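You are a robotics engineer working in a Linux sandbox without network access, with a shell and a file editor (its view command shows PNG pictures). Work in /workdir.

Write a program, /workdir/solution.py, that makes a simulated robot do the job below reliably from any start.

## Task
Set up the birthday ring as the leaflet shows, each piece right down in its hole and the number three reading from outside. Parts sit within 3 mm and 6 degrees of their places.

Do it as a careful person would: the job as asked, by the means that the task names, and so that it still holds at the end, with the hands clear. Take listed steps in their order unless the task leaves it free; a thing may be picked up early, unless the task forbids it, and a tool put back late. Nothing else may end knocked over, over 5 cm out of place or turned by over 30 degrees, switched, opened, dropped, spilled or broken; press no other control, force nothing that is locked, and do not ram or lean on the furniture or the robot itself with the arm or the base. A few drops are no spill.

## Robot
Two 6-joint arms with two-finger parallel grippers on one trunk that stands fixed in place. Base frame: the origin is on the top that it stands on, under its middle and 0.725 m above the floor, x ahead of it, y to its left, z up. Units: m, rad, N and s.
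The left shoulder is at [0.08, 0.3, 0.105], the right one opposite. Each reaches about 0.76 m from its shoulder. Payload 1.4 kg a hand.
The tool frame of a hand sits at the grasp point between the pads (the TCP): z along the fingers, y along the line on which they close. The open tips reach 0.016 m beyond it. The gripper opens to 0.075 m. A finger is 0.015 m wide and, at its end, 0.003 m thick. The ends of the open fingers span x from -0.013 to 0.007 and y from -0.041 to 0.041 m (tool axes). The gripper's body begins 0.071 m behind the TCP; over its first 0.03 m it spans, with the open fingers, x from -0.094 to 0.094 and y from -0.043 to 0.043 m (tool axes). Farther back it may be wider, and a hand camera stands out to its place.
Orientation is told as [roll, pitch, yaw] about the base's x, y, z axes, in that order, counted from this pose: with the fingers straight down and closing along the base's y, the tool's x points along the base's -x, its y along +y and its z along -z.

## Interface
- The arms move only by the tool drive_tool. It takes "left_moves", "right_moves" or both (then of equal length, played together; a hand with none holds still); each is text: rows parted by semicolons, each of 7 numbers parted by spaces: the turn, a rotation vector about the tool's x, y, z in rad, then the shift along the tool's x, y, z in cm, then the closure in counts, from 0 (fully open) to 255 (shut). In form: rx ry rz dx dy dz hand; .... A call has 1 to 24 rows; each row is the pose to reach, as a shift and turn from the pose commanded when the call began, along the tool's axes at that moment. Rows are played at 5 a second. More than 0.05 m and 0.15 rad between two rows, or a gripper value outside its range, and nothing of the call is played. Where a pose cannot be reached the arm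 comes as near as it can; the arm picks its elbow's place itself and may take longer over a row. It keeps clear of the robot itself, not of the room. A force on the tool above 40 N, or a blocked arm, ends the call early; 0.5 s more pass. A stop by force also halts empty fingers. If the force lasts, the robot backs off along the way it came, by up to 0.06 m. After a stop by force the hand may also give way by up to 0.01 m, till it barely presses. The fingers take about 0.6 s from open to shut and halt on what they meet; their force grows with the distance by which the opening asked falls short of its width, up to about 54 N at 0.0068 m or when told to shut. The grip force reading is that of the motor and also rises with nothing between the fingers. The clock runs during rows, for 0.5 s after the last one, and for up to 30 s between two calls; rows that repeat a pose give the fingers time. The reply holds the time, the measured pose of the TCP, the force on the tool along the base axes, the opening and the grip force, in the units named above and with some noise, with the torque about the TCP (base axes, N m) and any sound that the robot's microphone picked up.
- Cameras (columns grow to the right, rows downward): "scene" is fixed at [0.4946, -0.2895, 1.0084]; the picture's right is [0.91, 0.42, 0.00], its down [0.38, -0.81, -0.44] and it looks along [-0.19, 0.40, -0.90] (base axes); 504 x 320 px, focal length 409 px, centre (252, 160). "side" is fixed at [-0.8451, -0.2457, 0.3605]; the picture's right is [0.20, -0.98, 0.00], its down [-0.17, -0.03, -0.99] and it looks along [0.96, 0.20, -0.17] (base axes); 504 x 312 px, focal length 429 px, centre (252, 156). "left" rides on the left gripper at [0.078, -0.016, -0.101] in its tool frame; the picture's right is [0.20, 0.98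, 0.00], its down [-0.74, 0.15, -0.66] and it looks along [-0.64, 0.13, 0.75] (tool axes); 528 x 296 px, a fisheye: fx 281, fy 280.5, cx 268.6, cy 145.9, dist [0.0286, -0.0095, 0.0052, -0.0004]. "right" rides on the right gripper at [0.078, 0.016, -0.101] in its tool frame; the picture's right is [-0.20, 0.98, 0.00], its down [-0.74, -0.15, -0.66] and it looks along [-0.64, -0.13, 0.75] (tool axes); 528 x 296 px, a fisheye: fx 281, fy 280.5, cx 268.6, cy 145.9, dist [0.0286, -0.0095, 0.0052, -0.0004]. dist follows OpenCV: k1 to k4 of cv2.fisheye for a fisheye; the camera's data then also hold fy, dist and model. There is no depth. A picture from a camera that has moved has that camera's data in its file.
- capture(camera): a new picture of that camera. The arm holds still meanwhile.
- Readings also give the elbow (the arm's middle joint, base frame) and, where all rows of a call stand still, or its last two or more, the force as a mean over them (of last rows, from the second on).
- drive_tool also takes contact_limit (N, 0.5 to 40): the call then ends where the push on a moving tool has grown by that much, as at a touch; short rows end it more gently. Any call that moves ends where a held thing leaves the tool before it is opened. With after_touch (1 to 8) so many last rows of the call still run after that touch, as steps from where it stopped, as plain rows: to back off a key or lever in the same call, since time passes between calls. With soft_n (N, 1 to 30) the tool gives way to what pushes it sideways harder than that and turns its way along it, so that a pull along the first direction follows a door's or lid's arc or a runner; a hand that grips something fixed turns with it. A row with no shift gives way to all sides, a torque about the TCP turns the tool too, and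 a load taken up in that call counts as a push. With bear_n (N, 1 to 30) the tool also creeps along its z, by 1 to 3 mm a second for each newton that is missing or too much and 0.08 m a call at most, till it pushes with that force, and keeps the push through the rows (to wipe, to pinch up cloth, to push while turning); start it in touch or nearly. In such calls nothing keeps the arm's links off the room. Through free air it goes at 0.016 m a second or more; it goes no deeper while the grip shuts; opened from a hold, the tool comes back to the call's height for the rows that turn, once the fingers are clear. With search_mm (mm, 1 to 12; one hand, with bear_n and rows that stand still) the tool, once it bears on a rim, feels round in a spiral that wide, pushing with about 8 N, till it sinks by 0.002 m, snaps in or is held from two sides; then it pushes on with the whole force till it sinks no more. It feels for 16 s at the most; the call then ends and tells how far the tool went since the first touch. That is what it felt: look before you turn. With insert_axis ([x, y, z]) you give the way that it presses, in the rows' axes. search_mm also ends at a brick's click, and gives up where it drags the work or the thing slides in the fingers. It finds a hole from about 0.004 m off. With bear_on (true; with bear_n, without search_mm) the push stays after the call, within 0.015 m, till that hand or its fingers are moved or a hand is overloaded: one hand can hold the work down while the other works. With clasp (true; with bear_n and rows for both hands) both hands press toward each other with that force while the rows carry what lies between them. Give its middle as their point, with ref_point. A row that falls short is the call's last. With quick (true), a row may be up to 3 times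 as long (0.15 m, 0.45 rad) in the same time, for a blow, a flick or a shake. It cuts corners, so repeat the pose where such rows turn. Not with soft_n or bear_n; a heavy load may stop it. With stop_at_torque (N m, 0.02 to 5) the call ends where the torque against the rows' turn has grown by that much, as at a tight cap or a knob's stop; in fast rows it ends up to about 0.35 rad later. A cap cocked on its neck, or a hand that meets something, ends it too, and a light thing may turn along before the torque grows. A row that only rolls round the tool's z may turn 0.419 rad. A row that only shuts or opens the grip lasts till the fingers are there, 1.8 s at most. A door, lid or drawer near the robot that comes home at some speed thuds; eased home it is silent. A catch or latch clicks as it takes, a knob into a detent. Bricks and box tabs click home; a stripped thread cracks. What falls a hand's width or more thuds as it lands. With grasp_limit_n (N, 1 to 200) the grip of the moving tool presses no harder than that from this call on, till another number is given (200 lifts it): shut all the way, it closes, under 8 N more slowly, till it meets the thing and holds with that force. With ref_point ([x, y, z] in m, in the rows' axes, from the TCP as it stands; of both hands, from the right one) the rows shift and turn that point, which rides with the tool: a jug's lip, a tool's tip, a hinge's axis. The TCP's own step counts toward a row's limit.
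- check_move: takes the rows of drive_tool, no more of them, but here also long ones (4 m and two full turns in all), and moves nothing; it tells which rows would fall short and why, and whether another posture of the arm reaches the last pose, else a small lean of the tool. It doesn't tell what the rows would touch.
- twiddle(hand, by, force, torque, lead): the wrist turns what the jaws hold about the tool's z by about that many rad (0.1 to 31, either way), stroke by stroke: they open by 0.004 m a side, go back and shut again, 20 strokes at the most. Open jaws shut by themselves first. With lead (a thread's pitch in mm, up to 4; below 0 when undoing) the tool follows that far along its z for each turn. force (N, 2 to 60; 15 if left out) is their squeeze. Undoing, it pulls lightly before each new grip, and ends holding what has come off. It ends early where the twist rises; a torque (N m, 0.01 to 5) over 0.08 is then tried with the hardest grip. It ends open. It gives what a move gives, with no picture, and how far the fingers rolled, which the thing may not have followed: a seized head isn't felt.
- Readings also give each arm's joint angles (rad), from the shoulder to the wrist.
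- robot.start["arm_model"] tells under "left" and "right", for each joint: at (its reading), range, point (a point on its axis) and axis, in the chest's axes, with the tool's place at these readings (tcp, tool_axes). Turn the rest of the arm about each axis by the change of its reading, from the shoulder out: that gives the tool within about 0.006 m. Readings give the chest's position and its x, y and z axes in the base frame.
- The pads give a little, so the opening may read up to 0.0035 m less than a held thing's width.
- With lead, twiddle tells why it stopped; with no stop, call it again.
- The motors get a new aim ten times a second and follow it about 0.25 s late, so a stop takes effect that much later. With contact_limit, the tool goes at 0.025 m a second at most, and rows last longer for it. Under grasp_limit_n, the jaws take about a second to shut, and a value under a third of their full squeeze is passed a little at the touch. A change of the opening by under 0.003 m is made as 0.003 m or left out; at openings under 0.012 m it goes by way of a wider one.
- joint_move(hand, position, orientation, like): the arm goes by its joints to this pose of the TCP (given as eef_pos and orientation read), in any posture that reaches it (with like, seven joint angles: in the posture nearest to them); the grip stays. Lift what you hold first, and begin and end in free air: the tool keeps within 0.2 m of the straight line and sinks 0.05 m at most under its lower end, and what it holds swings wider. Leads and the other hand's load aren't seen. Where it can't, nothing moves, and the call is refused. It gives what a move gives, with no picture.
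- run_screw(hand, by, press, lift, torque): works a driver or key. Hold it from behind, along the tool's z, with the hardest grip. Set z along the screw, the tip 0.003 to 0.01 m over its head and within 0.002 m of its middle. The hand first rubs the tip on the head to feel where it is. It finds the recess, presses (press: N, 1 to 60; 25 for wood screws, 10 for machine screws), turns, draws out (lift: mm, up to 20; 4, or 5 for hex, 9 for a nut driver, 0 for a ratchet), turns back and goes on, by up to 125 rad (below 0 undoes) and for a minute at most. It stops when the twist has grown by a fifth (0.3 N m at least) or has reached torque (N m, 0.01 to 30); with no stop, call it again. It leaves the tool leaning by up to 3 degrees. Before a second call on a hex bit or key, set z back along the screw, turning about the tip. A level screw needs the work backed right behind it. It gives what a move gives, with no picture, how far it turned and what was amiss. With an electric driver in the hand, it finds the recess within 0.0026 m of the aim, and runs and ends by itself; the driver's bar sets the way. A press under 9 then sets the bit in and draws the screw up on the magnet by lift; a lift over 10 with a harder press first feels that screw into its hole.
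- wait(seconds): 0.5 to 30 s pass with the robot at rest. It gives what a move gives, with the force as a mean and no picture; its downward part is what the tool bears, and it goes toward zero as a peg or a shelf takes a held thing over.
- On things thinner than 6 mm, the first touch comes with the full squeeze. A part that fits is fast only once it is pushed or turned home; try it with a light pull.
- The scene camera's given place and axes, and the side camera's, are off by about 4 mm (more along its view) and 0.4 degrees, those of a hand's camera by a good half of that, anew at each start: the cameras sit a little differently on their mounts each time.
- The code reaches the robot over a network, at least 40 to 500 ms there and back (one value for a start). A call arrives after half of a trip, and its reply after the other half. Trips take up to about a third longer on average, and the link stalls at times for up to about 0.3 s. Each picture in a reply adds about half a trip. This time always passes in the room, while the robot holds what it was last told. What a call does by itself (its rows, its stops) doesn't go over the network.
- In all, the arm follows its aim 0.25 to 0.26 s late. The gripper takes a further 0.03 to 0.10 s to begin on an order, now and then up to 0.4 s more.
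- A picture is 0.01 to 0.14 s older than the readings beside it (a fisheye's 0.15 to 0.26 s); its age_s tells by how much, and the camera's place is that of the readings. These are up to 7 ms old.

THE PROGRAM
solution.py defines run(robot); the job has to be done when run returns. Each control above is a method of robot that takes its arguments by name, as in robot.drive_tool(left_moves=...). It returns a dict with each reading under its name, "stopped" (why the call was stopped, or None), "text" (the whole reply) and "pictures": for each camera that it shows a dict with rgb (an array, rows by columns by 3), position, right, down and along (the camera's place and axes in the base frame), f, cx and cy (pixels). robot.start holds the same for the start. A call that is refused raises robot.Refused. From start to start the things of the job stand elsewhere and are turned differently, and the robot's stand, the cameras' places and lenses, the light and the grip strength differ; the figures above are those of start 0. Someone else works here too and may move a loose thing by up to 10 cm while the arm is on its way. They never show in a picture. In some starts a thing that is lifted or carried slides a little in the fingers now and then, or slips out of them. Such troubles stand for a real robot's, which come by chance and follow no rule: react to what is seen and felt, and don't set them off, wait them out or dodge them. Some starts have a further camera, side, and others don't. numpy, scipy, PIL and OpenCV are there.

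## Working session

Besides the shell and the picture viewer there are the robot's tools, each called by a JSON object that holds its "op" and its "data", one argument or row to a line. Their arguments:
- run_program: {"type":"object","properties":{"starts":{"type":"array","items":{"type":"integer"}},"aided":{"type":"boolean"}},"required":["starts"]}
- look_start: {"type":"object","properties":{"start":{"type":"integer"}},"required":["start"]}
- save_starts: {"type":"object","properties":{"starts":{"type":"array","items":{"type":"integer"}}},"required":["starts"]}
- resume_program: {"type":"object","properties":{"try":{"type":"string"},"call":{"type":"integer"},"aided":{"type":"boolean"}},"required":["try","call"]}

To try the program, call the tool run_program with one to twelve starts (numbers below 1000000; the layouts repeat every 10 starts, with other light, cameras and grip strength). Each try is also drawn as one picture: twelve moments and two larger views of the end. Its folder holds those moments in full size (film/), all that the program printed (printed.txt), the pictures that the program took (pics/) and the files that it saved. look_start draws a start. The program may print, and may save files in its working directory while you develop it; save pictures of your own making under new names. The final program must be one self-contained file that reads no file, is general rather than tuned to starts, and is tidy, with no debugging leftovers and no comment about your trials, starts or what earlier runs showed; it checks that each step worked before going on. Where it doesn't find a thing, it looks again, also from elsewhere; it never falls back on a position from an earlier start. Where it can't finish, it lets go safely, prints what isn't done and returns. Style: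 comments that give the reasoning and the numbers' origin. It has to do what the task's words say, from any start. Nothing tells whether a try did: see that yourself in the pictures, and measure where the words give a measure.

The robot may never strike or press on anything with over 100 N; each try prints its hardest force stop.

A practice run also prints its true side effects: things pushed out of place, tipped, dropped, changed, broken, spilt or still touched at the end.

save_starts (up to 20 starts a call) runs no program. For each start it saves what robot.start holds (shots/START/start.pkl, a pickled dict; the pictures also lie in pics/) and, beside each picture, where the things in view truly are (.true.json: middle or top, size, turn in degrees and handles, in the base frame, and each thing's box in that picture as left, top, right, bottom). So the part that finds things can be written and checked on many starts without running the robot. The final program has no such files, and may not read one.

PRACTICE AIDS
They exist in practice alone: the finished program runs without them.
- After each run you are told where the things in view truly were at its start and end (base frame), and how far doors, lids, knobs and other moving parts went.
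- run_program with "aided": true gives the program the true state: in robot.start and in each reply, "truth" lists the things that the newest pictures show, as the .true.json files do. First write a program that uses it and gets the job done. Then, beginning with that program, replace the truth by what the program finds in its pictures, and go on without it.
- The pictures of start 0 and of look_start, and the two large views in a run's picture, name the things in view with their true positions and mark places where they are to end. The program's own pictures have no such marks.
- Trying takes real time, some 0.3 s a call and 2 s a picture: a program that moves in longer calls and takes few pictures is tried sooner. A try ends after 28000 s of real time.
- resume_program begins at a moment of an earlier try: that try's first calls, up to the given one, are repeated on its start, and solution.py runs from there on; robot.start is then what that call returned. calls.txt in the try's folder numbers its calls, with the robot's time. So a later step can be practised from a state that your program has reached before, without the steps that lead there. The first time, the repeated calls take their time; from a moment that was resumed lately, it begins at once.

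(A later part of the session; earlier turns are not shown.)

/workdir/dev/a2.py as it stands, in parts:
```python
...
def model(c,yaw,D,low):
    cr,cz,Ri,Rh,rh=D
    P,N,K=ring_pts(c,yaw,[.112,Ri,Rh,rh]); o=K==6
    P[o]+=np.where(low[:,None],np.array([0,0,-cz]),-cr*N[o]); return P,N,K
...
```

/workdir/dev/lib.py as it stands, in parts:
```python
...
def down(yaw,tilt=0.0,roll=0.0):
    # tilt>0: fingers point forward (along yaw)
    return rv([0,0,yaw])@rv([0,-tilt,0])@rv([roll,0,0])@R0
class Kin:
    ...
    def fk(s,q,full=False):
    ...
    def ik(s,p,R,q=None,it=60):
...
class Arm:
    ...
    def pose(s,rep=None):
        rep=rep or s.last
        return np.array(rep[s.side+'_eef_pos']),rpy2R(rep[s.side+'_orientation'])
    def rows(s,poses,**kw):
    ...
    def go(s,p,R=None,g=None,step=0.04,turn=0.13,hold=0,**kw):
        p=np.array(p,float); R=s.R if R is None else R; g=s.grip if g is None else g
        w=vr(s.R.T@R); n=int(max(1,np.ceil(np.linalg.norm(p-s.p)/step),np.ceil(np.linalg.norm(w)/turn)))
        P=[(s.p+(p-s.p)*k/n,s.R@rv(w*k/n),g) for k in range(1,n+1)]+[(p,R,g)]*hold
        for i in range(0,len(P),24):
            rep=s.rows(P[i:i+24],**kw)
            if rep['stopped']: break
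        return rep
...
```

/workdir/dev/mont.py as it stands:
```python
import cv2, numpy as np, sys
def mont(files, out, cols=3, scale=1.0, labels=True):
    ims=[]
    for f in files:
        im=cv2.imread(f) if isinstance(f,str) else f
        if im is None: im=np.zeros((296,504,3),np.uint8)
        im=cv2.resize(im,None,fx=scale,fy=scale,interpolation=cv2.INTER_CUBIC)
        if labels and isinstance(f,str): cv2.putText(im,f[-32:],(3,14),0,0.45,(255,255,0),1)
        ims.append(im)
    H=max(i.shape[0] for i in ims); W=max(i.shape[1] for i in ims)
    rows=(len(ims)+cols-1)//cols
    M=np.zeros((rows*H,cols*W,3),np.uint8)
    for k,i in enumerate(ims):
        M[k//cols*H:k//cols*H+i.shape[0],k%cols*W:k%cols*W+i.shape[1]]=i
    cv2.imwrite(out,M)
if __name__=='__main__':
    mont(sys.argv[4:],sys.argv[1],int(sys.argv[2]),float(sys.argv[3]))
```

```bash
cd /workdir; cat > dev/e3.py <<'E'
def run(robot):
    np.set_printoptions(precision=1,suppress=True,linewidth=170)
    log=[('start',None,None,None,robot.start)]
    A=Arm(robot,'left',log)
    def show(tag):
        p,R=A.pose(); q=np.array(A.last['left_joint angles'])[[0,1,3,4,5,6]]; qc,e=A.kin.ik(A.p,A.R,q); qr,e=A.kin.ik(p,R,q)
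        print(tag,A.last['time'],'pos',(p-P)*1e3,'err',(p-A.p)*1e3,'dq',(qr-qc)*1e3,'F',A.last['left_ft_force'])
    R=down(-0.5,0.2); P=np.array([.33,.12,.12])
    A.go(P+[0,0,.04],R); A.go(P); show('arrive')
    A.last=robot.wait(seconds=2); show('wait')
    for ax in range(3):
        for k in [1,2,3,4,6,8,6,4,2,0,-2,-4,-6,0]:
            A.go(P+np.eye(3)[ax]*k*1e-3); show(f'ax{ax} {k}')
    for amp,per in [(0.03,1),(0.03,2),(0.02,1),(0.03,1)]:
        A.go(P+np.random.uniform(-.03,.03,3)); A.go(P); show('before')
        q=A.kin.ik(P,R)[0]; d=np.array([1,1,-1,1,1,1.])*[.4,.4,.4,1,1,1]; rows=[]
        for k in range(8):
            rows+=[(*A.kin.fk(q+d*amp*(1-k/8)*(-1)**k),0)]*per
        A.rows(rows+[(P,R,0)]); show('dither')
    pickle.dump(log,open('log.pkl','wb'))
E
cat dev/lib.py dev/e3.py > solution.py
```

```text
(no output)
```

{"op": "run_program", "data": {
  "starts": [1]
}}

```text
start 1: the program ran to its end; ended at 56 s after 57 calls; force stops 0; side effects: none; picture: runs/005_start1/film.png
truly, at the start (base frame, m): birthday ring middle [0.308, 0.127, 0.01], turned -140.0 degrees; candle holder middle [0.515, 0.388, 0.02], turned -45.0 degrees; red birthday candle middle [0.496, 0.255, 0.051], turned -45.0 degrees; candle holder middle [0.477, 0.35, 0.02], turned -45.0 degrees; yellow birthday candle middle [0.572, 0.332, 0.051], turned -45.0 degrees; candle holder middle [0.439, 0.312, 0.02], turned -45.0 degrees; blue birthday candle middle [0.534, 0.293, 0.051], turned -45.0 degrees; wooden number three middle [0.137, -0.047, 0.043], turned -135.0 degrees; wooden fir tree middle [0.176, -0.008, 0.04], turned -135.0 degrees; wooden toadstool middle [0.1, -0.084, 0.037], turned -135.0 degrees; candle tray middle [0.506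, 0.322, 0.009], turned -135.0 degrees; birthday ring leaflet middle [0.487, -0.151, 0.133], turned -133.0 degrees; figure tray middle [0.138, -0.046, 0.009], turned -135.0 degrees
truly, at the end (base frame, m): birthday ring middle [0.308, 0.127, 0.01], turned -140.0 degrees; candle holder middle [0.515, 0.388, 0.02], turned -45.0 degrees; red birthday candle middle [0.496, 0.255, 0.051], turned -45.0 degrees; candle holder middle [0.477, 0.35, 0.02], turned -45.0 degrees; yellow birthday candle middle [0.572, 0.332, 0.051], turned -45.0 degrees; candle holder middle [0.439, 0.312, 0.02], turned -45.0 degrees; blue birthday candle middle [0.534, 0.293, 0.051], turned -45.0 degrees; wooden number three middle [0.137, -0.047, 0.043], turned -135.0 degrees; wooden fir tree middle [0.176, -0.008, 0.04], turned -135.0 degrees; wooden toadstool middle [0.1, -0.084, 0.037], turned -135.0 degrees; figure tray middle [0.138, -0.046, 0.009], turned -135.0 degrees; birthday ring leaflet middle [0.487, -0.151, 0.133], turned -133.0 degrees; candle tray middle [0.506, 0.322, 0.009], turned -135.0 degrees
 pos [-0.6 -0.6 -1.4] err [-0.6 -0.6 -1.4] dq [-0.6  8.3 -4.5  5.8 -4.8  5.4] F [4.4, -3.6, 2.0]
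ax2 1 27.5 pos [-0.6 -0.7 -1.4] err [-0.6 -0.7 -2.4] dq [-0.3  6.7  1.5 -0.5 -4.6  5.7] F [0.7, -1.9, -2.4]
ax2 2 28.3 pos [-0.2 -0.6  0. ] err [-0.2 -0.6 -2. ] dq [-1.1  4.   3.2 -3.5 -4.   6.8] F [-1.1, -0.3, -3.0]
ax2 3 29.0 pos [ 0.5 -1.3  1.8] err [ 0.5 -1.3 -1.2] dq [-0.4  6.7 -3.3 -0.8 -4.1  5.5] F [-0.2, -1.0, -2.6]
ax2 4 29.8 pos [ 0.2 -1.1  1.8] err [ 0.2 -1.1 -2.2] dq [-0.4  5.3  2.3 -5.  -4.1  5.5] F [-1.1, 0.4, -3.3]
ax2 6 30.7 pos [ 0.1 -1.5  3.8] err [ 0.1 -1.5 -2.2] dq [ 0.8  5.8  1.8 -4.9 -3.9  6.7] F [-0.5, 0.5, -2.3]
ax2 8 31.5 pos [ 0.5 -2.2  6.9] err [ 0.5 -2.2 -1.1] dq [ 2.1  4.8 -1.4 -4.8 -3.5  6.9] F [-1.2, 1.1, -2.4]
ax2 6 32.2 pos [ 0.  -2.   6.7] err [ 0.  -2.   0.7] dq [  2.2   6.8 -10.9   6.7  -4.    6.2] F [2.1, -1.8, 1.6]
ax2 4 33.0 pos [-1.9 -0.8  4.5] err [-1.9 -0.8  0.5] dq [ 2.   6.5 -9.8 15.  -4.9  6.1] F [4.2, -1.6, 1.7]
ax2 2 33.8 pos [-1.5  0.1  3.2] err [-1.5  0.1  1.2] dq [ -1.    5.8 -11.8  17.6  -5.1   5.1] F [4.3, -3.5, 2.5]
ax2 0 34.5 pos [-1.7 -0.4  1. ] err [-1.7 -0.4  1. ] dq [  0.6   6.2 -11.5  16.9  -4.8   6.7] F [3.7, -3.3, 1.4]
ax2 -2 35.3 pos [-1.7 -0.1 -1.5] err [-1.7 -0.1  0.5] dq [-0.3  6.5 -9.8 16.  -4.6  7.8] F [3.3, -3.1, 2.1]
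ax2 -4 36.2 pos [-1.9 -0.4 -3.8] err [-1.9 -0.4  0.2] dq [ 0.9  6.5 -8.6 14.8 -4.8  7. ] F [3.7, -2.6, 2.4]
ax2 -6 36.9 pos [-1.4  0.5 -6.1] err [-1.4  0.5 -0.1] dq [-2.2  6.2 -7.1 13.5 -5.2  4.9] F [4.2, -4.1, 2.3]
ax2 0 37.7 pos [ 1.1 -0.6 -2. ] err [ 1.1 -0.6 -2. ] dq [-3.1  5.4  1.6 -6.3 -3.7  6.7] F [0.2, -0.8, -2.8]
before 39.6 pos [-5.5  1.9 -0.6] err [-5.5  1.9 -0.6] dq [ 1.4  5.2 -3.9 27.4 -4.3  6.7] F [4.5, -2.2, 1.6]
dither 42.0 pos [-0.4 -0.2 -0.4] err [-0.4 -0.2 -0.4] dq [ 0.9  2.  -0.8  1.9  0.5  3.9] F [0.8, 0.3, -1.7]
before 43.5 pos [-2.3  1.8 -1.3] err [-2.3  1.8 -1.3] dq [ -2.   -3.9   9.7   1.7  -7.3 -18.5] F [1.8, -0.9, -2.2]
dither 47.5 pos [-0.4 -0.6 -0.5] err [-0.4 -0.6 -0.5] dq [ 2.1  1.   0.8 -0.8  0.1  1.1] F [-4.6, 3.4, -2.9]
before 49.1 pos [ 2.4 -2.1 -0.6] err [ 2.4 -2.1 -0.6] dq [ 2.8  6.7 -5.5 -7.2  0.8 -8.1] F [-1.6, 1.2, -3.1]
dither 51.4 pos [ 0.   0.  -0.9] err [ 0.   0.  -0.9] dq [ 0.7  3.9 -1.2  1.5  2.4  3.7] F [4.6, -2.9, 1.9]
before 53.0 pos [2.2 0.7 1.8] err [2.2 0.7 1.8] dq [ -3.6  -6.5   0.9  -7.4   0.2 -13.5] F [-4.0, 2.4, -2.8]
dither 55.4 pos [ 0.1  1.1 -0.8] err [ 0.1  1.1 -0.8] dq [-3.2  3.6 -1.2  3.5 -0.7 -1.1] F [-2.2, 0.8, -2.6]
```

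```bash
cd /workdir; head -30 runs/005_start1/printed.txt
```

```text
arrive 2.6 pos [-5.6  1.9  0.4] err [-5.6  1.9  0.4] dq [ 2.1  3.1 -5.4 28.9 -5.8 -2.5] F [5.5, -2.8, 0.9]
wait 5.2 pos [-3.2  0.2 -0.2] err [-3.2  0.2 -0.2] dq [ 1.9  1.1 -0.7 12.1 -6.5 -1.9] F [5.4, -2.7, 0.6]
ax0 1 6.0 pos [-2.   0.2  0.2] err [-3.   0.2  0.2] dq [ 1.6  0.8 -1.9 12.6 -6.2 -1.2] F [-3.8, 2.0, -2.4]
ax0 2 6.7 pos [-0.5  0.   1.3] err [-2.5  0.   1.3] dq [ 1.4 -2.8 -1.9 10.3 -5.4  0.5] F [-5.9, 2.5, -2.4]
ax0 3 7.5 pos [ 1.2 -0.6  1.5] err [-1.8 -0.6  1.5] dq [ 1.7 -0.2 -5.8 10.6 -4.9  2.7] F [-5.2, 2.8, -1.7]
ax0 4 8.3 pos [2.1 0.7 1. ] err [-1.9  0.7  1. ] dq [-1.5 -2.3 -1.2  9.2 -5.   2.6] F [-3.3, 2.4, -1.2]
ax0 6 9.0 pos [3.  0.2 0.1] err [-3.   0.2  0.1] dq [ 1.4 -3.   3.1  7.5 -4.5  5.5] F [-5.0, 2.5, -2.8]
ax0 8 9.8 pos [5.2 0.2 0.8] err [-2.8  0.2  0.8] dq [ 1.  -4.2  1.9  8.  -3.7  8.9] F [-5.5, 3.4, -2.3]
ax0 6 10.6 pos [4.7 0.5 0.3] err [-1.3  0.5  0.3] dq [-2.2  1.9 -3.5  9.3 -4.5  5.8] F [1.7, -2.1, 2.1]
ax0 4 11.3 pos [ 1.8  0.2 -1.4] err [-2.2  0.2 -1.4] dq [-0.   4.3  0.2  8.1 -5.4  3.1] F [4.7, -3.6, 1.5]
ax0 2 12.1 pos [ 0.7  0.2 -0.8] err [-1.3  0.2 -0.8] dq [-1.3  5.3 -3.3  8.6 -5.9 -0.2] F [5.2, -2.5, 1.8]
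ax0 0 12.9 pos [-1.7  0.5 -1.9] err [-1.7  0.5 -1.9] dq [-1.4  5.3  1.1  6.1 -6.9 -4.1] F [5.1, -3.6, 2.2]
ax0 -2 13.6 pos [-3.   0.9 -1.8] err [-1.   0.9 -1.8] dq [-3.5  6.7 -0.9  6.7 -7.3 -6.2] F [5.3, -2.9, 2.1]
ax0 -4 14.4 pos [-4.8  0.1 -1.8] err [-0.8  0.1 -1.8] dq [-2.3  9.  -3.5  6.9 -8.7 -7.9] F [6.0, -3.0, 2.6]
ax0 -6 15.2 pos [-5.8  0.  -1.4] err [ 0.2  0.  -1.4] dq [ -3.4  13.3 -10.2  10.3  -7.7  -7. ] F [5.0, -2.2, 2.1]
ax0 0 15.9 pos [-1.3 -0.5 -0.3] err [-1.3 -0.5 -0.3] dq [ 0.6  2.1 -1.4  4.9 -5.2  1.7] F [-5.3, 2.2, -2.5]
ax1 1 16.7 pos [-0.3  0.3 -0.1] err [-0.3 -0.7 -0.1] dq [-0.6  4.8 -5.4  5.2 -4.7  3.4] F [2.1, -2.2, 1.3]
ax1 2 17.5 pos [-1.1  1.6 -1.5] err [-1.1 -0.4 -1.5] dq [-0.3  6.3 -1.7  5.  -4.7  5.8] F [3.3, -1.6, 2.1]
ax1 3 18.2 pos [-1.1  1.6 -1.5] err [-1.1 -1.4 -1.5] dq [ 2.2  8.4 -4.2  5.4 -4.2  8.2] F [3.2, -3.5, 2.4]
ax1 4 19.0 pos [-1.7  3.3 -1.9] err [-1.7 -0.7 -1.9] dq [ 0.8  5.9  0.4  4.3 -5.   9.8] F [4.9, -3.3, 1.7]
ax1 6 19.8 pos [-1.3  5.4 -1.6] err [-1.3 -0.6 -1.6] dq [ 1.3  9.  -4.5  8.3 -1.8 11.3] F [4.1, -3.2, 2.7]
ax1 8 20.6 pos [-1.2  7.5 -1.4] err [-1.2 -0.5 -1.4] dq [ 0.5  7.2 -3.   6.7 -2.9  9.5] F [3.5, -3.0, 1.8]
ax1 6 21.3 pos [-1.1  7.  -1.3] err [-1.1  1.  -1.3] dq [-2.9  5.4 -1.4  7.7 -3.2  3.2] F [-2.5, 1.7, -2.1]
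ax1 4 22.1 pos [-0.9  4.6 -0.1] err [-0.9  0.6 -0.1] dq [-1.9  1.2 -1.1  5.7 -3.2  1.2] F [-5.3, 2.3, -3.2]
ax1 2 22.9 pos [-2.   2.5  0.2] err [-2.   0.5  0.2] dq [-0.1 -2.1  1.7  6.1 -5.2 -3.9] F [-4.5, 3.2, -3.1]
ax1 0 23.6 pos [-1.8  1.2  0.1] err [-1.8  1.2  0.1] dq [-1.5 -3.9  4.1  4.4 -4.9 -7.3] F [-1.7, 2.5, -0.9]
ax1 -2 24.4 pos [-1.6 -0.1 -0.3] err [-1.6  1.9 -0.3] dq [-3.6 -3.8  5.7  3.7 -5.4 -9.3] F [-3.6, 4.0, -3.0]
ax1 -4 25.2 pos [-0.8 -2.6  0. ] err [-0.8  1.4  0. ] dq [ -4.6  -1.3   1.5   4.2  -7.5 -10.3] F [-4.1, 4.8, -2.8]
ax1 -6 26.0 pos [-0.6 -5.7  0.5] err [-0.6  0.3  0.5] dq [-2.1 -2.1  0.5  1.9 -6.5 -6.9] F [-5.2, 3.3, -2.4]
ax1 0 26.7 pos [-0.6 -0.6 -1.4] err [-0.6 -0.6 -1.4] dq [-0.6  8.3 -4.5  5.8 -4.8  5.4] F [4.4, -3.6, 2.0]
```

```bash
cd /workdir; mkdir -p src; cat > src/10_base.py <<'E'
import cv2
import numpy as np
from scipy.spatial.transform import Rotation

UP = np.array([0.0, 0.0, 1.0])
deg = np.radians


class Trouble(Exception):
    """A step did not work; the text says what was seen or felt."""


# ---------------------------------------------------------------- geometry

def rot(vector):
    return cv2.Rodrigues(np.asarray(vector, float))[0]


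def rotvec(matrix):
    return Rotation.from_matrix(matrix).as_rotvec()


def unit(v):
    return v / np.maximum(np.linalg.norm(v, axis=-1, keepdims=True), 1e-12)


def wrap(angle, period=2 * np.pi):
    return (angle + period / 2) % period - period / 2


def heading(angle):
    return np.array([np.cos(angle), np.sin(angle), 0.0])


def bearing(v):
    return np.arctan2(v[1], v[0])


def frame(position, axes=np.eye(3)):
    pose = np.eye(4)
    pose[:3, :3], pose[:3, 3] = axes, position
    return pose


def inv(pose):
    return frame(-pose[:3, :3].T @ pose[:3, 3], pose[:3, :3].T)


def apply(pose, points):
    return points @ pose[:3, :3].T + pose[:3, 3]


def nudge(step):
    """A small motion from its six numbers: the shift, then the turn."""
    return frame(step[:3], rot(step[3:]))


def gap(start, end):
    """The six numbers that lead from one pose to another, in the first one's axes."""
    between = inv(start) @ end
    return np.r_[between[:3, 3], rotvec(between[:3, :3])]


def shifted(pose, by):
    return frame(by) @ pose


def upright(position, yaw=0.0):
    return frame(position, rot(yaw * UP))


def lean(pose):
    """The angle between a pose's z and the vertical."""
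    return np.arccos(np.clip(pose[2, 2], -1, 1))


FINGERS_DOWN = np.diag([-1.0, 1.0, -1.0])


def hand_pose(position, yaw, tilt):
    """Fingers down and swung forward by tilt; forward is yaw, the camera is behind."""
    return frame(position, rot(yaw * UP) @ rot([0, -tilt, 0]) @ FINGERS_DOWN)


# ---------------------------------------------------------------- pictures

class View:
    """One picture with its lens and the best known pose of its camera."""

    def __init__(self, picture):
        self.lens = picture
        axes = np.array([picture["right"], picture["down"], picture["along"]]).T
        self.pose = frame(picture["position"], Rotation.from_matrix(axes).as_matrix())
        self.rgb = np.ascontiguousarray(picture["rgb"])
        self.height, self.width = self.rgb.shape[:2]
        # A lens blurs light, not grey values: edges keep their place only in linear light.
        self.light = cv2.GaussianBlur((self.rgb / np.float32(255)) ** 2.2, (0, 0), 0.6)
        self.free = np.ones((self.height, self.width), bool)     # not hidden by the hand
        self.fisheye = picture.get("model") == "fisheye"
        self.focal = np.array([picture["f"], picture.get("fy", picture["f"])])
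        self.centre = np.array([picture["cx"], picture["cy"]]) - 0.5

    def bend(self, angle):
        k, square = self.lens["dist"], angle * angle
        return angle * (1 + square * (k[0] + square * (k[1] + square * (k[2] + square * k[3]))))

    def pixel(self, local):
        """Pixels of points given in the camera's own axes."""
        if self.fisheye:
            radius = np.maximum(np.hypot(local[..., 0], local[..., 1]), 1e-9)
            scale = self.bend(np.minimum(np.arctan2(radius, local[..., 2]), 1.6)) / radius
        else:
            scale = 1 / np.maximum(local[..., 2], 1e-3)
        return local[..., :2] * scale[..., None] * self.focal + self.centre

    def project(self, points):
        return self.pixel(apply(inv(self.pose), points))

    def on_level(self, pixels, height):
        """Where the rays through these pixels meet a level plane."""
        flat = (np.asarray(pixels, float) - self.centre) / self.focal
        if self.fisheye:
            radius = np.maximum(np.linalg.norm(flat, axis=-1, keepdims=True), 1e-9)
            angle = radius.copy()
            for _ in range(4):
                angle += radius - self.bend(angle)
            ray = np.concatenate([flat / radius * np.sin(angle), np.cos(angle)], -1)
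        else:
            ray = np.concatenate([flat, np.ones_like(flat[..., :1])], -1)
        ray = ray @ self.pose[:3, :3].T
        eye = self.pose[:3, 3]
        return eye + ray * (height - eye[2]) / np.minimum(ray[..., 2:], -1e-3)

    def shows(self, pixels, free=None):
        column, row = np.round(pixels[..., 0]).astype(int), np.round(pixels[..., 1]).astype(int)
        inside = (column > 1) & (column < self.width - 2) & (row > 1) & (row < self.height - 2)
        free = self.free if free is None else free
        return inside & free[row.clip(0, self.height - 1), column.clip(0, self.width - 1)]


def sample(image, pixels):
    """Bilinear values of a picture at a two-dimensional array of pixels."""
    return cv2.remap(image, pixels.astype(np.float32), None, cv2.INTER_LINEAR,
                     borderMode=cv2.BORDER_REPLICATE)


def hull_mask(view, pixel_sets, grow=0):
    """The pixels that the convex hulls of these point sets cover."""
    mask = np.zeros((view.height, view.width), np.uint8)
    for pixels in pixel_sets:
        hull = cv2.convexHull(np.round(pixels.clip(-2000, 2000) * 16).astype(np.int32))
        cv2.fillConvexPoly(mask, hull, 1, shift=4)
    if grow:
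        mask = cv2.dilate(mask, cv2.getStructuringElement(cv2.MORPH_ELLIPSE, (2 * grow + 1,) * 2))
    return mask > 0


def profiles(view, pixels, normals, reach):
    """Colours across an outline, at half-pixel steps from inside to outside."""
    steps = np.arange(-reach - 1.5, reach + 1.51, 0.5)
    line = pixels[:, None] + steps[None, :, None] * normals[:, None]
    along = np.c_[-normals[:, 1], normals[:, 0]][:, None] * 0.7
    return steps, sum(sample(view.light, line + k * along) for k in (-1, 0, 1)) / 3


def peak(steps, strength, rank=None):
    """Place (to a fraction of a step) and height of each row's best local maximum."""
    middle = strength[:, 1:-1]
    is_peak = (middle >= strength[:, :-2]) & (middle >= strength[:, 2:])
    rank = middle if rank is None else rank[:, 1:-1]
    best = np.argmax(np.where(is_peak, rank, -np.inf), axis=1)
    rows = np.arange(len(best))
    a, b, c = (strength[rows, best + k] for k in range(3))
    fraction = np.clip(0.5 * (a - c) / np.minimum(a - 2 * b + c, -1e-9), -1, 1)
    return steps[best + 1] + 0.5 * fraction, np.where(is_peak[rows, best], b, 0.0)


# Edge errors run along an outline together, so an edge point counts as this uncertain (px),
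# about three times its own scatter.
EDGE_NOISE = 0.6


def fit_to_edges(view, pose, points, edges, normals, prior, stiffness, tolerance):
    """Move a body's pose (camera axes) till its outline points lie on the edges found.

    The prior pose pulls with the given 6 x 6 information. Gives the pose, what the edges
    alone tell about it (information) and the remaining distances in pixels.
    """
    def distances(at):
        return np.sum((view.pixel(apply(at, points)) - edges) * normals, axis=1)

    information = np.zeros((6, 6))
    for _ in range(4):
        miss = distances(pose)
        slope = np.array([distances(pose @ nudge(1e-5 * e)) - miss for e in np.eye(6)]).T / 1e-5
        weight = 1 / (1 + (miss / tolerance) ** 2) / max(EDGE_NOISE, tolerance) ** 2
        information = slope.T @ (slope * weight[:, None])
        pull = slope.T @ (weight * miss) + stiffness @ gap(prior, pose)
        pose = pose @ nudge(-np.linalg.solve(information + stiffness, pull))
    return pose, information, distances(pose)


def spread(*sigmas):
    """Information matrix of independent uncertainties."""
    return np.diag(1 / np.array(sigmas, float) ** 2)
E
cat > src/20_ring.py <<'E'


# ---------------------------------------------------------------- the ring
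# Measured from close pictures (m). The ring's frame lies on the table under its middle,
# with hole 0 on its x axis and the numbers running anticlockwise.

RING_OUTER, RING_INNER, RING_TOP, RING_BEVEL = 0.112, 0.058, 0.019, 0.003
HOLE_CIRCLE, HOLE_RADIUS = 0.085, 0.0085


def hole_frame(number):
    """A hole's mouth in the ring's frame; its x points out of the ring."""
    angle = number * np.pi / 3
    return upright(HOLE_CIRCLE * heading(angle) + RING_TOP * UP, angle)


def circle(count):
    angle = np.arange(count) * 2 * np.pi / count
    return np.c_[np.cos(angle), np.sin(angle), np.zeros(count)]


def ring_outline(eye, holes):
    """Edge points of the top face as seen from eye, their normals out of the wood, and
    which of them belong to holes."""
    outer, inner, small = circle(180), circle(120), circle(24)
    rim = RING_OUTER * outer + RING_TOP * UP
    # The 45 degree bevel shows its lower edge, unless the view over it is flatter than that.
    steep = np.sum((rim - eye) * outer, axis=1) < eye[2] - RING_TOP
    rim -= RING_BEVEL * np.where(steep[:, None], UP, outer)
    points = [rim, RING_INNER * inner + RING_TOP * UP]
    points += [hole_frame(n)[:3, 3] + HOLE_RADIUS * small for n in holes]
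    normals = np.vstack([outer, -inner] + [-small] * len(holes))
    return np.vstack(points), normals, np.arange(len(normals)) >= len(outer) + len(inner)


def image_normals(view, pose, points, normals):
    """Pixels of points on level edges, and the edges' normals in the picture."""
    pixels = view.pixel(apply(pose, points))
    along = unit(view.pixel(apply(pose, points + 1e-4 * np.cross(normals, UP))) - pixels)
    across = np.c_[-along[:, 1], along[:, 0]]
    outward = view.pixel(apply(pose, points + 1e-4 * normals)) - pixels
    return pixels, across * np.sign(np.sum(outward * across, axis=1))[:, None]


def fit_ring(view, guess, holes, free, reaches=(8, 5, 3, 2, 2)):
    """The ring's pose in the camera's axes, its information, and the share of the outline
    in view that lies on edges."""
    pose = guess
    for reach in reaches:
        points, normals, in_hole = ring_outline(inv(pose)[:3, 3], holes)
        pixels, across = image_normals(view, pose, points, normals)
        seen = view.shows(pixels, free)
        if seen.sum() < 40:
            return guess, np.zeros((6, 6)), 0.0
        points, pixels, across, in_hole = points[seen], pixels[seen], across[seen], in_hole[seen]
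        steps, colours = profiles(view, pixels, across, reach)
        change = (colours[:, 4:] - colours[:, :-4]) / (colours.mean(axis=1, keepdims=True) + 0.05)
        # Holes are darker than the wood. The rims may be as bright as the table, but are redder.
        darker, redder = -change.mean(axis=2), change[..., 2] - change[..., 0]
        offset, strength = peak(steps[2:-2], np.where(in_hole[:, None], darker, np.hypot(darker, 2 * redder)))
        edges = pixels + offset[:, None] * across
        found = (strength > 0.12) & view.shows(edges, free)
        pose, information, miss = fit_to_edges(
            view, pose, points[found], edges[found], across[found],
            guess, spread(*[0.02] * 3, *[0.06] * 3), max(0.3, reach / 5))
    return pose, information, np.sum(np.abs(miss) < 0.8) / len(points)
E
cat > src/40_arm.py <<'E'


# ---------------------------------------------------------------- an arm

JOINTS = [0, 1, 3, 4, 5, 6]          # the third entry of the seven is a dummy
FULL_OPENING = 0.075
ROWS_PER_CALL = 24


class Chain:
    """Kinematics from robot.start["arm_model"]."""

    def __init__(self, model, chest):
        self.home = np.array(model["at"])[JOINTS]
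        self.low, self.high = np.array(model["range"])[JOINTS].T
        self.points = np.array(model["point"])[JOINTS] + chest
        self.axes = unit(np.array(model["axis"])[JOINTS])
        self.tool = frame(np.array(model["tcp"]) + chest,
                          Rotation.from_matrix(np.array(model["tool_axes"]).T).as_matrix())

    def forward(self, angles):
        """The tool's pose, and a point on each joint with its axis."""
        moved, points, axes = np.eye(4), [], []
        for point, axis, turn in zip(self.points, self.axes, angles - self.home):
            points.append(apply(moved, point))
            axes.append(moved[:3, :3] @ axis)
            turned = rot(axis * turn)
            moved = moved @ frame(point - turned @ point, turned)
        return moved @ self.tool, np.array(points), np.array(axes)

    def solve(self, goal, angles=None, margin=0.0):
        """Joint angles for a tool pose, that far from their limits, or None."""
        if angles is None:
            angles = self.home.copy()
            turn = bearing(goal[:3, 3] - self.points[0]) - bearing(self.points[5] - self.points[0])
            angles[0] += self.axes[0, 2] * wrap(turn)
        for _ in range(30):
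            pose, points, axes = self.forward(angles)
            error = np.r_[goal[:3, 3] - pose[:3, 3],
                          0.3 * cv2.Rodrigues(goal[:3, :3] @ pose[:3, :3].T)[0].ravel()]
            if np.linalg.norm(error) < 2e-5:
                return angles
            slope = np.vstack([np.cross(axes, pose[:3, 3] - points).T, 0.3 * axes.T])
            step = np.linalg.solve(slope.T @ slope + 2e-5 * np.eye(6), slope.T @ error)
            step *= min(1.0, 0.5 / np.abs(step).max())
            angles = np.clip(angles + step, self.low + margin, self.high - margin)
        return None


class Arm:
    """Moves a hand by true poses. The readings are off by the joints' zeros, their sag and the
    camera's seat; these are learnt from every sight of the ring, which lies level on the table."""

    # Expected sizes: six joint zeros (rad), sag of shoulder, elbow and wrist (rad per m of
    # overhang), the camera's shift (m) and turn (rad) on its mount.
    ERROR_SIZES = np.r_[deg([0.5, 1, 1, 2, 2, 2.5]), [0.03] * 3, [0.002] * 3, [deg(0.3)] * 3]

    def __init__(self, robot, side):
        self.robot, self.side = robot, side
        self.reply = robot.start
        self.chain = Chain(robot.start["arm_model"][side], np.array(robot.start["chest position"]))
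        self.base = self.chain.points[0] * [1, 1, 0]
        self.command = self.read_pose()
        self.closure = 0
        self.errors = np.zeros(len(self.ERROR_SIZES))
        self.sights = []
        self.read_mount = inv(self.command) @ View(robot.start["pictures"][side]).pose

    def reading(self, name):
        return np.array(self.reply[f"{self.side}_{name}"])

    def read_pose(self):
        axes = Rotation.from_euler("xyz", self.reading("orientation")).as_matrix() @ FINGERS_DOWN
        return frame(self.reading("eef_pos"), axes)

    def angles(self):
        return self.reading("joint angles")[JOINTS]

    def opening(self):
        return float(self.reading("gripper_width"))

    def correction(self, angles, errors=None):
        """From the tool's pose as read to its true pose, in the tool's axes."""
        errors = self.errors if errors is None else errors
        pose, points, axes = self.chain.forward(angles)
        overhang = np.cross(points[5] - points[1:4], -UP) @ axes[1]
        true_angles = angles + errors[:6] + np.r_[0, errors[6:9] * overhang, 0, 0]
        return inv(pose) @ self.chain.forward(true_angles)[0]

    def mount(self, errors=None):
        """The camera's pose in the tool's axes."""
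        return self.read_mount @ nudge((self.errors if errors is None else errors)[9:])

    def pose(self):
        return self.read_pose() @ self.correction(self.angles())

    def as_read(self, pose):
        """What the readings will show when the tool truly has this pose."""
        angles = self.chain.solve(pose, self.angles())
        return pose @ inv(self.correction(self.angles() if angles is None else angles))

    def learn(self, view, ring_in_camera, information, placing):
        """Add a sight of the ring and fit the errors anew. Sights with the same placing number
        saw the ring in the same place. Gives the ring's pose."""
        # Play in the gears, which the motors don't see, is about 0.8 mm and 0.2 degrees.
        noise = np.linalg.inv(information + spread(*[0.1] * 6)) + np.diag(np.r_[[8e-4] * 3, [deg(0.2)] * 3] ** 2)
        weight = np.linalg.cholesky(np.linalg.inv(noise)).T
        self.sights.append((view.read_tool, view.angles, ring_in_camera, weight, placing))
        del self.sights[3:-21]          # the first ones are the most varied; the last ones fit best

        def seen(sight, errors):
            return sight[0] @ self.correction(sight[1], errors) @ self.mount(errors) @ sight[2]

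        count = len(self.errors)
        places = {}
        for sight in self.sights:
            ring = seen(sight, self.errors)
            places[sight[4]] = np.r_[ring[:2, 3], bearing(ring[:, 0])]
        order = list(places)

        def misses(values):
            parts = [values[:count] / self.ERROR_SIZES]
            for sight in self.sights:
                x, y, yaw = values[count + 3 * order.index(sight[4]):][:3]
                parts.append(sight[3] @ gap(upright([x, y, 0], yaw), seen(sight, values[:count])))
            return np.concatenate(parts)

        values = np.concatenate([self.errors] + list(places.values()))
        miss = misses(values)
        slope = np.array([misses(values + 1e-5 * e) - miss for e in np.eye(len(values))]).T / 1e-5
        for _ in range(3):
            values = values - np.linalg.lstsq(slope, miss, rcond=None)[0]
            miss = misses(values)
        self.errors = values[:count]
        view.pose = view.read_tool @ self.correction(view.angles) @ self.mount()
        x, y, yaw = values[count + 3 * order.index(placing):][:3]
        return upright([x, y, 0], yaw)

    def look(self):
        view = View(self.robot.capture(camera=self.side)["pictures"][self.side])
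        view.read_tool, view.angles = view.pose @ inv(self.read_mount), self.angles()
        view.pose = view.read_tool @ self.correction(view.angles) @ self.mount()
        view.free = ~hand_mask(view, self.mount(), self.opening())
        return view

    def play(self, commands, closure=None, **options):
        """Send poses (as read) to the drive. Gives the reason if it was stopped."""
        self.closure = self.closure if closure is None else closure
        for first in range(0, len(commands), ROWS_PER_CALL):
            part = commands[first:first + ROWS_PER_CALL]
            steps = [gap(self.command, pose) for pose in part]
            rows = "; ".join("%.5f %.5f %.5f %.4f %.4f %.4f %d" % (*s[3:], *100 * s[:3], self.closure)
                             for s in steps)
            self.reply = self.robot.drive_tool(**{self.side + "_moves": rows}, **options)
            self.command = part[-1]
            if self.reply["stopped"]:
                self.command = self.read_pose()
                return self.reply["stopped"]
        return None

    def line(self, start, end, speed):
        """Rows along a straight line, at a share of the greatest speed allowed."""
        step = gap(start, end)
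        rows = max(np.linalg.norm(step[:3]) / 0.048, np.linalg.norm(step[3:]) / 0.14) / speed
        rows = max(1, int(np.ceil(rows)))
        return [start @ nudge(step * k / rows) for k in range(1, rows + 1)]

    def move(self, *poses, speed=0.8, rest=1, closure=None, **options):
        commands = [self.command]
        for pose in poses:
            commands += self.line(commands[-1], self.as_read(pose), speed)
        return self.play(commands[1:] + commands[-1:] * rest, closure, **options)

    def settle(self, goal, within=0.0006, tries=5):
        """Friction leaves the tool millimetres off its command: aim off till the readings fit."""
        wanted = self.as_read(goal)
        for _ in range(tries):
            error = gap(self.read_pose(), wanted)
            if np.linalg.norm(error[:3]) < within and np.linalg.norm(error[3:]) < deg(0.8):
                break
            self.play(self.line(self.command, self.command @ nudge(error * [0.8, 0.8, 0.8, 0.5, 0.5, 0.5]), 0.5)[-1:] * 2)

    def grip(self, opening, **options):
        closure = int(round(255 * (1 - opening / FULL_OPENING)))
        return self.play([self.command] * 3, closure, **options)
E
cat > src/30_hand.py <<'E'


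# ---------------------------------------------------------------- the hand's own shape

def finger_corners(opening, side):
    """Corners of one finger (side is +1 or -1) in the tool's axes, from the tip to the rail."""
    corners = []
    for z, front, back, thickness in ((0.016, -0.008, 0.007, 0.003), (-0.062, -0.07, 0.008, 0.028),
                                      (-0.075, -0.07, 0.008, 0.028)):
        corners += [[x, side * (opening / 2 + y), z] for x in (front, back) for y in (0, thickness)]
    return np.array(corners)


def hand_mask(view, mount, opening):
    rail = np.array([[x, y, z] for x in (-0.09, 0.0) for y in np.linspace(-0.07, 0.07, 9) for z in (-0.066, -0.1)])
    parts = [finger_corners(opening, 1), finger_corners(opening, -1), rail]
    return hull_mask(view, [view.pixel(apply(inv(mount), part)) for part in parts], grow=5)
E
cat > dev/devlog.py <<'E'

# ---- development only
import pickle, os, time
class Spy:
    def __init__(s,robot):
        s.r=robot; s.start=robot.start; s.Refused=robot.Refused; s.log=[('start',{},robot.start)]; s.truth=robot.start.get('truth')
    def __getattr__(s,name):
        f=getattr(s.r,name)
        def call(**kw):
            rep=f(**kw); s.log.append((name,kw,rep))
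            if rep.get('truth'): s.truth=rep['truth']
            return rep
        return call
    def save(s): pickle.dump(s.log,open('log.pkl','wb'))
    def things(s,n): return [t for t in s.truth if n in t['name']]
E
cat > dev/truthcal.py <<'E'

def true_ring(S):
    t=[t for t in S.truth if t['name']=='birthday ring'][0]
    return upright([*t['centre'][:2],0],deg(t['yaw']-90))
def coarse_ring(view,ring):
    c=ring[:3,3]+RING_TOP*UP; yaw=bearing(ring[:,0])
    g=np.arange(-.15,.15,.001); X,Y=np.meshgrid(g,g); uv=view.project(np.dstack([X+c[0],Y+c[1],0*X+c[2]]))
    im=np.log(sample(view.light.mean(2),uv)+.003)/2.2; ok=view.shows(uv)
    bh=cv2.GaussianBlur(np.minimum(cv2.morphologyEx(im,cv2.MORPH_BLACKHAT,np.ones((21,21))),1)*ok,(0,0),3); best=(-1,)
    for dy in deg(np.arange(-8,8.1,2)):
        S=0
        for i in range(6):
            a=yaw+dy+i*np.pi/3; u,v=int(round(150+85*np.cos(a))),int(round(150+85*np.sin(a))); S=S+bh[v-30:v+31,u-30:u+31]
        j=np.unravel_index(np.argmax(S),S.shape)
        if S[j]>best[0]: best=(S[j],dy,np.array([j[1]-30,j[0]-30,0])*.001)
    return upright(ring[:3,3]+best[2],yaw+best[1])
def calibrate(S,A):
    for dy,tilt,z,ahead in [(0,15,.15,.1),(-60,5,.13,.06),(45,8,.14,.07),(0,0,.08,.04)]:
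        c=true_ring(S)[:3,3]; yaw=bearing(c-A.base)+deg(dy)
        A.move(hand_pose(c-ahead*heading(yaw)+z*UP,yaw,deg(tilt)),rest=2); v=A.look()
        g=coarse_ring(v,true_ring(S)); pose,info,share=fit_ring(v,inv(v.pose)@g,range(6),v.free)
        ring=A.learn(v,pose,info,tuple(true_ring(S)[:2,3])); print('ring',share,gap(true_ring(S),ring)*1e3,np.degrees(A.errors[:6]),A.errors[6:]*1e3)
    return ring@inv(true_ring(S))
E
cat > dev/e4.py <<'E'

def run(robot):
    np.set_printoptions(precision=2,suppress=True,linewidth=170)
    S=Spy(robot); A=Arm(S,'left'); notes=[]
    try:
        A.move(hand_pose(A.pose()[:3,3]+[-.03,0,.03],0,.3))
        W=calibrate(S,A)
        def look(tag):
            v=A.look(); notes.append((tag,v.lens,inv(W)@v.pose,A.mount(),A.opening(),S.truth)); return v
        for name,k,z,dy,tilt in [('fir',0,.058,-15,35),('three',0,.062,-48,30),('toad',0,.054,-15,35),('red b',0,.05,0,35),('holder',2,.034,25,25)]:
            t=S.things(name)[k]; c=apply(W,np.r_[t['centre'][:2],z]); yaw=bearing(c-A.base)+deg(dy)
            if name=='three': yaw=deg(t['yaw'])+bearing(W[:,0])
            G=hand_pose(c,yaw,deg(tilt)); up=lambda h:shifted(G,h*UP)
            here=A.pose(); A.move(hand_pose(np.r_[here[:2,3],.15],bearing(-here[:,0]),.4))
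            A.move(shifted(up(.075),-.05*heading(yaw)),rest=2,closure=90 if name in('fir','toad') else 140); look(name+' far')
            A.move(up(.04),G,speed=.4); A.settle(G); look(name+' at')
            A.grip(0); print(name,'width',A.opening(),A.reading('finger_force'),A.reading('ft_force'))
            look(name+' gripped')
            A.move(up(.04),speed=.2,rest=2); look(name+' lifted'); print(name,A.opening(),S.things(name)[k],A.reading('ft_force'))
            A.move(up(.018),speed=.2); A.settle(up(.018)); st=A.move(up(0.0),speed=.1,contact_limit=12); print('down',st,gap(G,A.pose())*1e3,A.reading('ft_force'))
            A.grip(.048); A.move(up(.06),speed=.3); look(name+' back'); print(S.things(name)[k])
    finally:
        S.save(); pickle.dump(notes,open('notes.pkl','wb'))
E
cat src/*.py dev/devlog.py dev/truthcal.py dev/e4.py > solution.py
```

```text
(no output)
```

{"op": "run_program", "data": {
  "starts": [1],
  "aided": true
}}

```text
start 1: the program ran to its end; ended at 134 s after 119 calls; force stops 0; side effects: none; picture: runs/006_start1/film.png
truly, at the start (base frame, m): birthday ring middle [0.308, 0.127, 0.01], turned -140.0 degrees; candle holder middle [0.515, 0.388, 0.02], turned -45.0 degrees; red birthday candle middle [0.496, 0.255, 0.051], turned -45.0 degrees; candle holder middle [0.477, 0.35, 0.02], turned -45.0 degrees; yellow birthday candle middle [0.572, 0.332, 0.051], turned -45.0 degrees; candle holder middle [0.439, 0.312, 0.02], turned -45.0 degrees; blue birthday candle middle [0.534, 0.293, 0.051], turned -45.0 degrees; wooden number three middle [0.137, -0.047, 0.043], turned -135.0 degrees; wooden fir tree middle [0.176, -0.008, 0.04], turned -135.0 degrees; wooden toadstool middle [0.1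, -0.084, 0.037], turned -135.0 degrees; candle tray middle [0.506, 0.322, 0.009], turned -135.0 degrees; birthday ring leaflet middle [0.487, -0.151, 0.133], turned -133.0 degrees; figure tray middle [0.138, -0.046, 0.009], turned -135.0 degrees
truly, at the end (base frame, m): birthday ring middle [0.308, 0.127, 0.01], turned -140.0 degrees; candle holder middle [0.516, 0.388, 0.02], turned -45.0 degrees; red birthday candle middle [0.537, 0.223, 0.02], turned -141.0 degrees; candle holder middle [0.478, 0.349, 0.02], turned -45.0 degrees; yellow birthday candle middle [0.573, 0.331, 0.051], turned -45.0 degrees; candle holder middle [0.442, 0.302, 0.018], turned -26.0 degrees; blue birthday candle middle [0.535, 0.293, 0.051], turned -45.0 degrees; wooden number three middle [0.138, -0.047, 0.043], turned -123.0 degrees; wooden fir tree middle [0.176, -0.007, 0.04], turned -137.0 degrees; wooden toadstool middle [0.131, -0.099, 0.024], turned -139.0 degrees; candle tray middle [0.506, 0.321, 0.009], turned -135.0 degrees; birthday ring leaflet middle [0.487, -0.151, 0.133], turned -133.0 degrees
4]
fir width 0.0274 53.9 [-1.1  5.   0.6]
fir 0.0274 {'name': 'wooden fir tree', 'centre': [0.178, -0.008, 0.077], 'size': [0.036, 0.036, 0.069], 'yaw': -135.0, 'tilt': 2, 'foot_top_z': [0.041, 0.112]} [ 0.5 -0.4 -3.7]
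down None [ -5.34   0.06   0.18   1.77 -18.17  -2.32] [-0.1  0.5  2.8]
{'name': 'wooden fir tree', 'centre': [0.176, -0.005, 0.04], 'size': [0.036, 0.036, 0.069], 'yaw': -138.0, 'tilt': 0, 'foot_top_z': [0.005, 0.074]}
three width 0.0096 54.1 [-0.8  1.3  0.8]
three 0.0096 {'name': 'wooden number three', 'centre': [0.136, -0.046, 0.082], 'size': [0.036, 0.016, 0.076], 'yaw': -135.0, 'tilt': 0, 'foot_top_z': [0.044, 0.121]} [ 1.  -0.5 -3.5]
down stopped in row 5 (left hand): the force on the tool changed by as much as was asked; the commanded pose now lies on the row's line, as far along as the tool got [-5.65 -1.26 -8.82  3.69 -8.39 -4.06] [-1.6  6.3 -1.7]
{'name': 'wooden number three', 'centre': [0.137, -0.055, 0.043], 'size': [0.036, 0.016, 0.076], 'yaw': -124.0, 'tilt': 16, 'foot_top_z': [0.001, 0.085]}
toad width 0.034 53.6 [ 1.6 -3.9  3.4]
toad 0.034 {'name': 'wooden toadstool', 'centre': [0.1, -0.084, 0.072], 'size': [0.036, 0.036, 0.063], 'yaw': -134.0, 'tilt': 1, 'foot_top_z': [0.041, 0.104]} [ 0.5  0.6 -3. ]
down stopped in row 6 (left hand): the force on the tool changed by as much as was asked; the commanded pose now lies on the row's line, as far along as the tool got [-10.54   0.71  -6.01  -1.82 -32.27   6.59] [-0.2  1.3 -2.7]
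{'name': 'wooden toadstool', 'centre': [0.131, -0.099, 0.024], 'size': [0.036, 0.036, 0.063], 'yaw': -139.0, 'tilt': 95, 'foot_top_z': [-0.003, 0.051]}
red b width 0.0111 54.2 [-2.6  1.  -0.1]
red b 0.0111 {'name': 'red birthday candle', 'centre': [0.495, 0.255, 0.096], 'size': [0.012, 0.012, 0.092], 'yaw': -46.0, 'tilt': 0, 'foot_top_z': [0.05, 0.142]} [ 1.6  0.2 -2.7]
down None [-2.71  4.24 -9.18 -7.76  1.67  0.73] [ 0.6 -1.1 10.3]
{'name': 'red birthday candle', 'centre': [0.537, 0.223, 0.02], 'size': [0.012, 0.012, 0.092], 'yaw': -141.0, 'tilt': 94, 'foot_top_z': [0.008, 0.033]}
holder width 0.0259 53.8 [-2.  -0.6  1.2]
holder 0.0259 {'name': 'candle holder', 'centre': [0.441, 0.312, 0.064], 'size': [0.032, 0.032, 0.029], 'yaw': -53.0, 'tilt': 30, 'foot_top_z': [0.042, 0.086]} [ 0.2 -1.  -3. ]
down None [-3.32  5.02 -7.33 -9.53 -2.22 -2.6 ] [-1.1 -2.1  2.1]
{'name': 'candle holder', 'centre': [0.442, 0.302, 0.018], 'size': [0.032, 0.032, 0.029], 'yaw': -26.0, 'tilt': 66, 'foot_top_z': [-0.007, 0.043]}
```

```bash
cd /workdir; head -5 runs/006_start1/printed.txt; cat > dev/tools.py <<'E'
import pickle, cv2, numpy as np, sys, glob
sys.path.insert(0,'/workdir/dev')
from mont import mont
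for _f in sorted(glob.glob('/workdir/src/*.py')): exec(compile(open(_f).read(),_f,'exec'))
np.set_printoptions(precision=2,suppress=True,linewidth=170)
def bgr(p): return p['rgb'][...,::-1].copy()
def load(run,f='notes'): return pickle.load(open(f'/workdir/runs/{run}/{f}.pkl','rb'))
def big(view,k=3): return cv2.resize(view.rgb[...,::-1],None,fx=k,fy=k,interpolation=cv2.INTER_CUBIC)
def dots(im,uv,k=3,col=(255,255,0),r=0):
    for u in np.asarray(uv).reshape(-1,2):
        if np.all(np.abs(u)<3000): cv2.circle(im,tuple(np.round((u+.5)*k-.5).astype(int).tolist()),r,col,-1)
def text(im,t,y=16): cv2.putText(im,str(t),(4,y),0,.55,(255,255,0),2)
E
python3 - <<'E'
exec(open('dev/tools.py').read())
N=load('006_start1'); ims=[]
for tag,lens,pose,mount,op,truth in N:
    if 'back' in tag or 'far' in tag: continue
    v=View(lens); im=big(v,2)[:400,370:740].copy(); text(im,tag); ims.append(im)
mont([ims[3*i+j] for j in range(3) for i in range(5)],'v/a.png',5,1)
E
```

```text
ring 0.8756756756756757 [ 1.25 -3.85  0.    0.    0.   39.78] [ 0.    0.23  0.32  0.23  1.04 -0.44] [ 2.25  4.57  0.08  0.01 -0.2   0.13  0.14  0.25  0.35]
ring 0.8895348837209303 [1.12 0.02 0.   0.   0.   2.23] [ 0.    0.1   0.38  0.13  0.26 -2.44] [-11.61   9.21   3.79   0.44  -0.61  -0.21   1.66   3.46   3.38]
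ring 0.9023668639053254 [ 1.57  0.94  0.    0.    0.   -2.17] [ 0.    0.11  0.37  0.22  0.25 -2.67] [-10.4   11.06   6.78  -0.11  -0.48  -0.13   0.24   3.48   4.08]
ring 0.9046153846153846 [ 1.88  1.03  0.    0.    0.   -1.38] [ 0.    0.07  0.36  0.27  0.26 -2.62] [-10.34  11.84   7.05  -0.13  -0.49  -0.07   0.35   3.66   4.24]
fir width 0.0274 53.9 [-1.1  5.   0.6]
```

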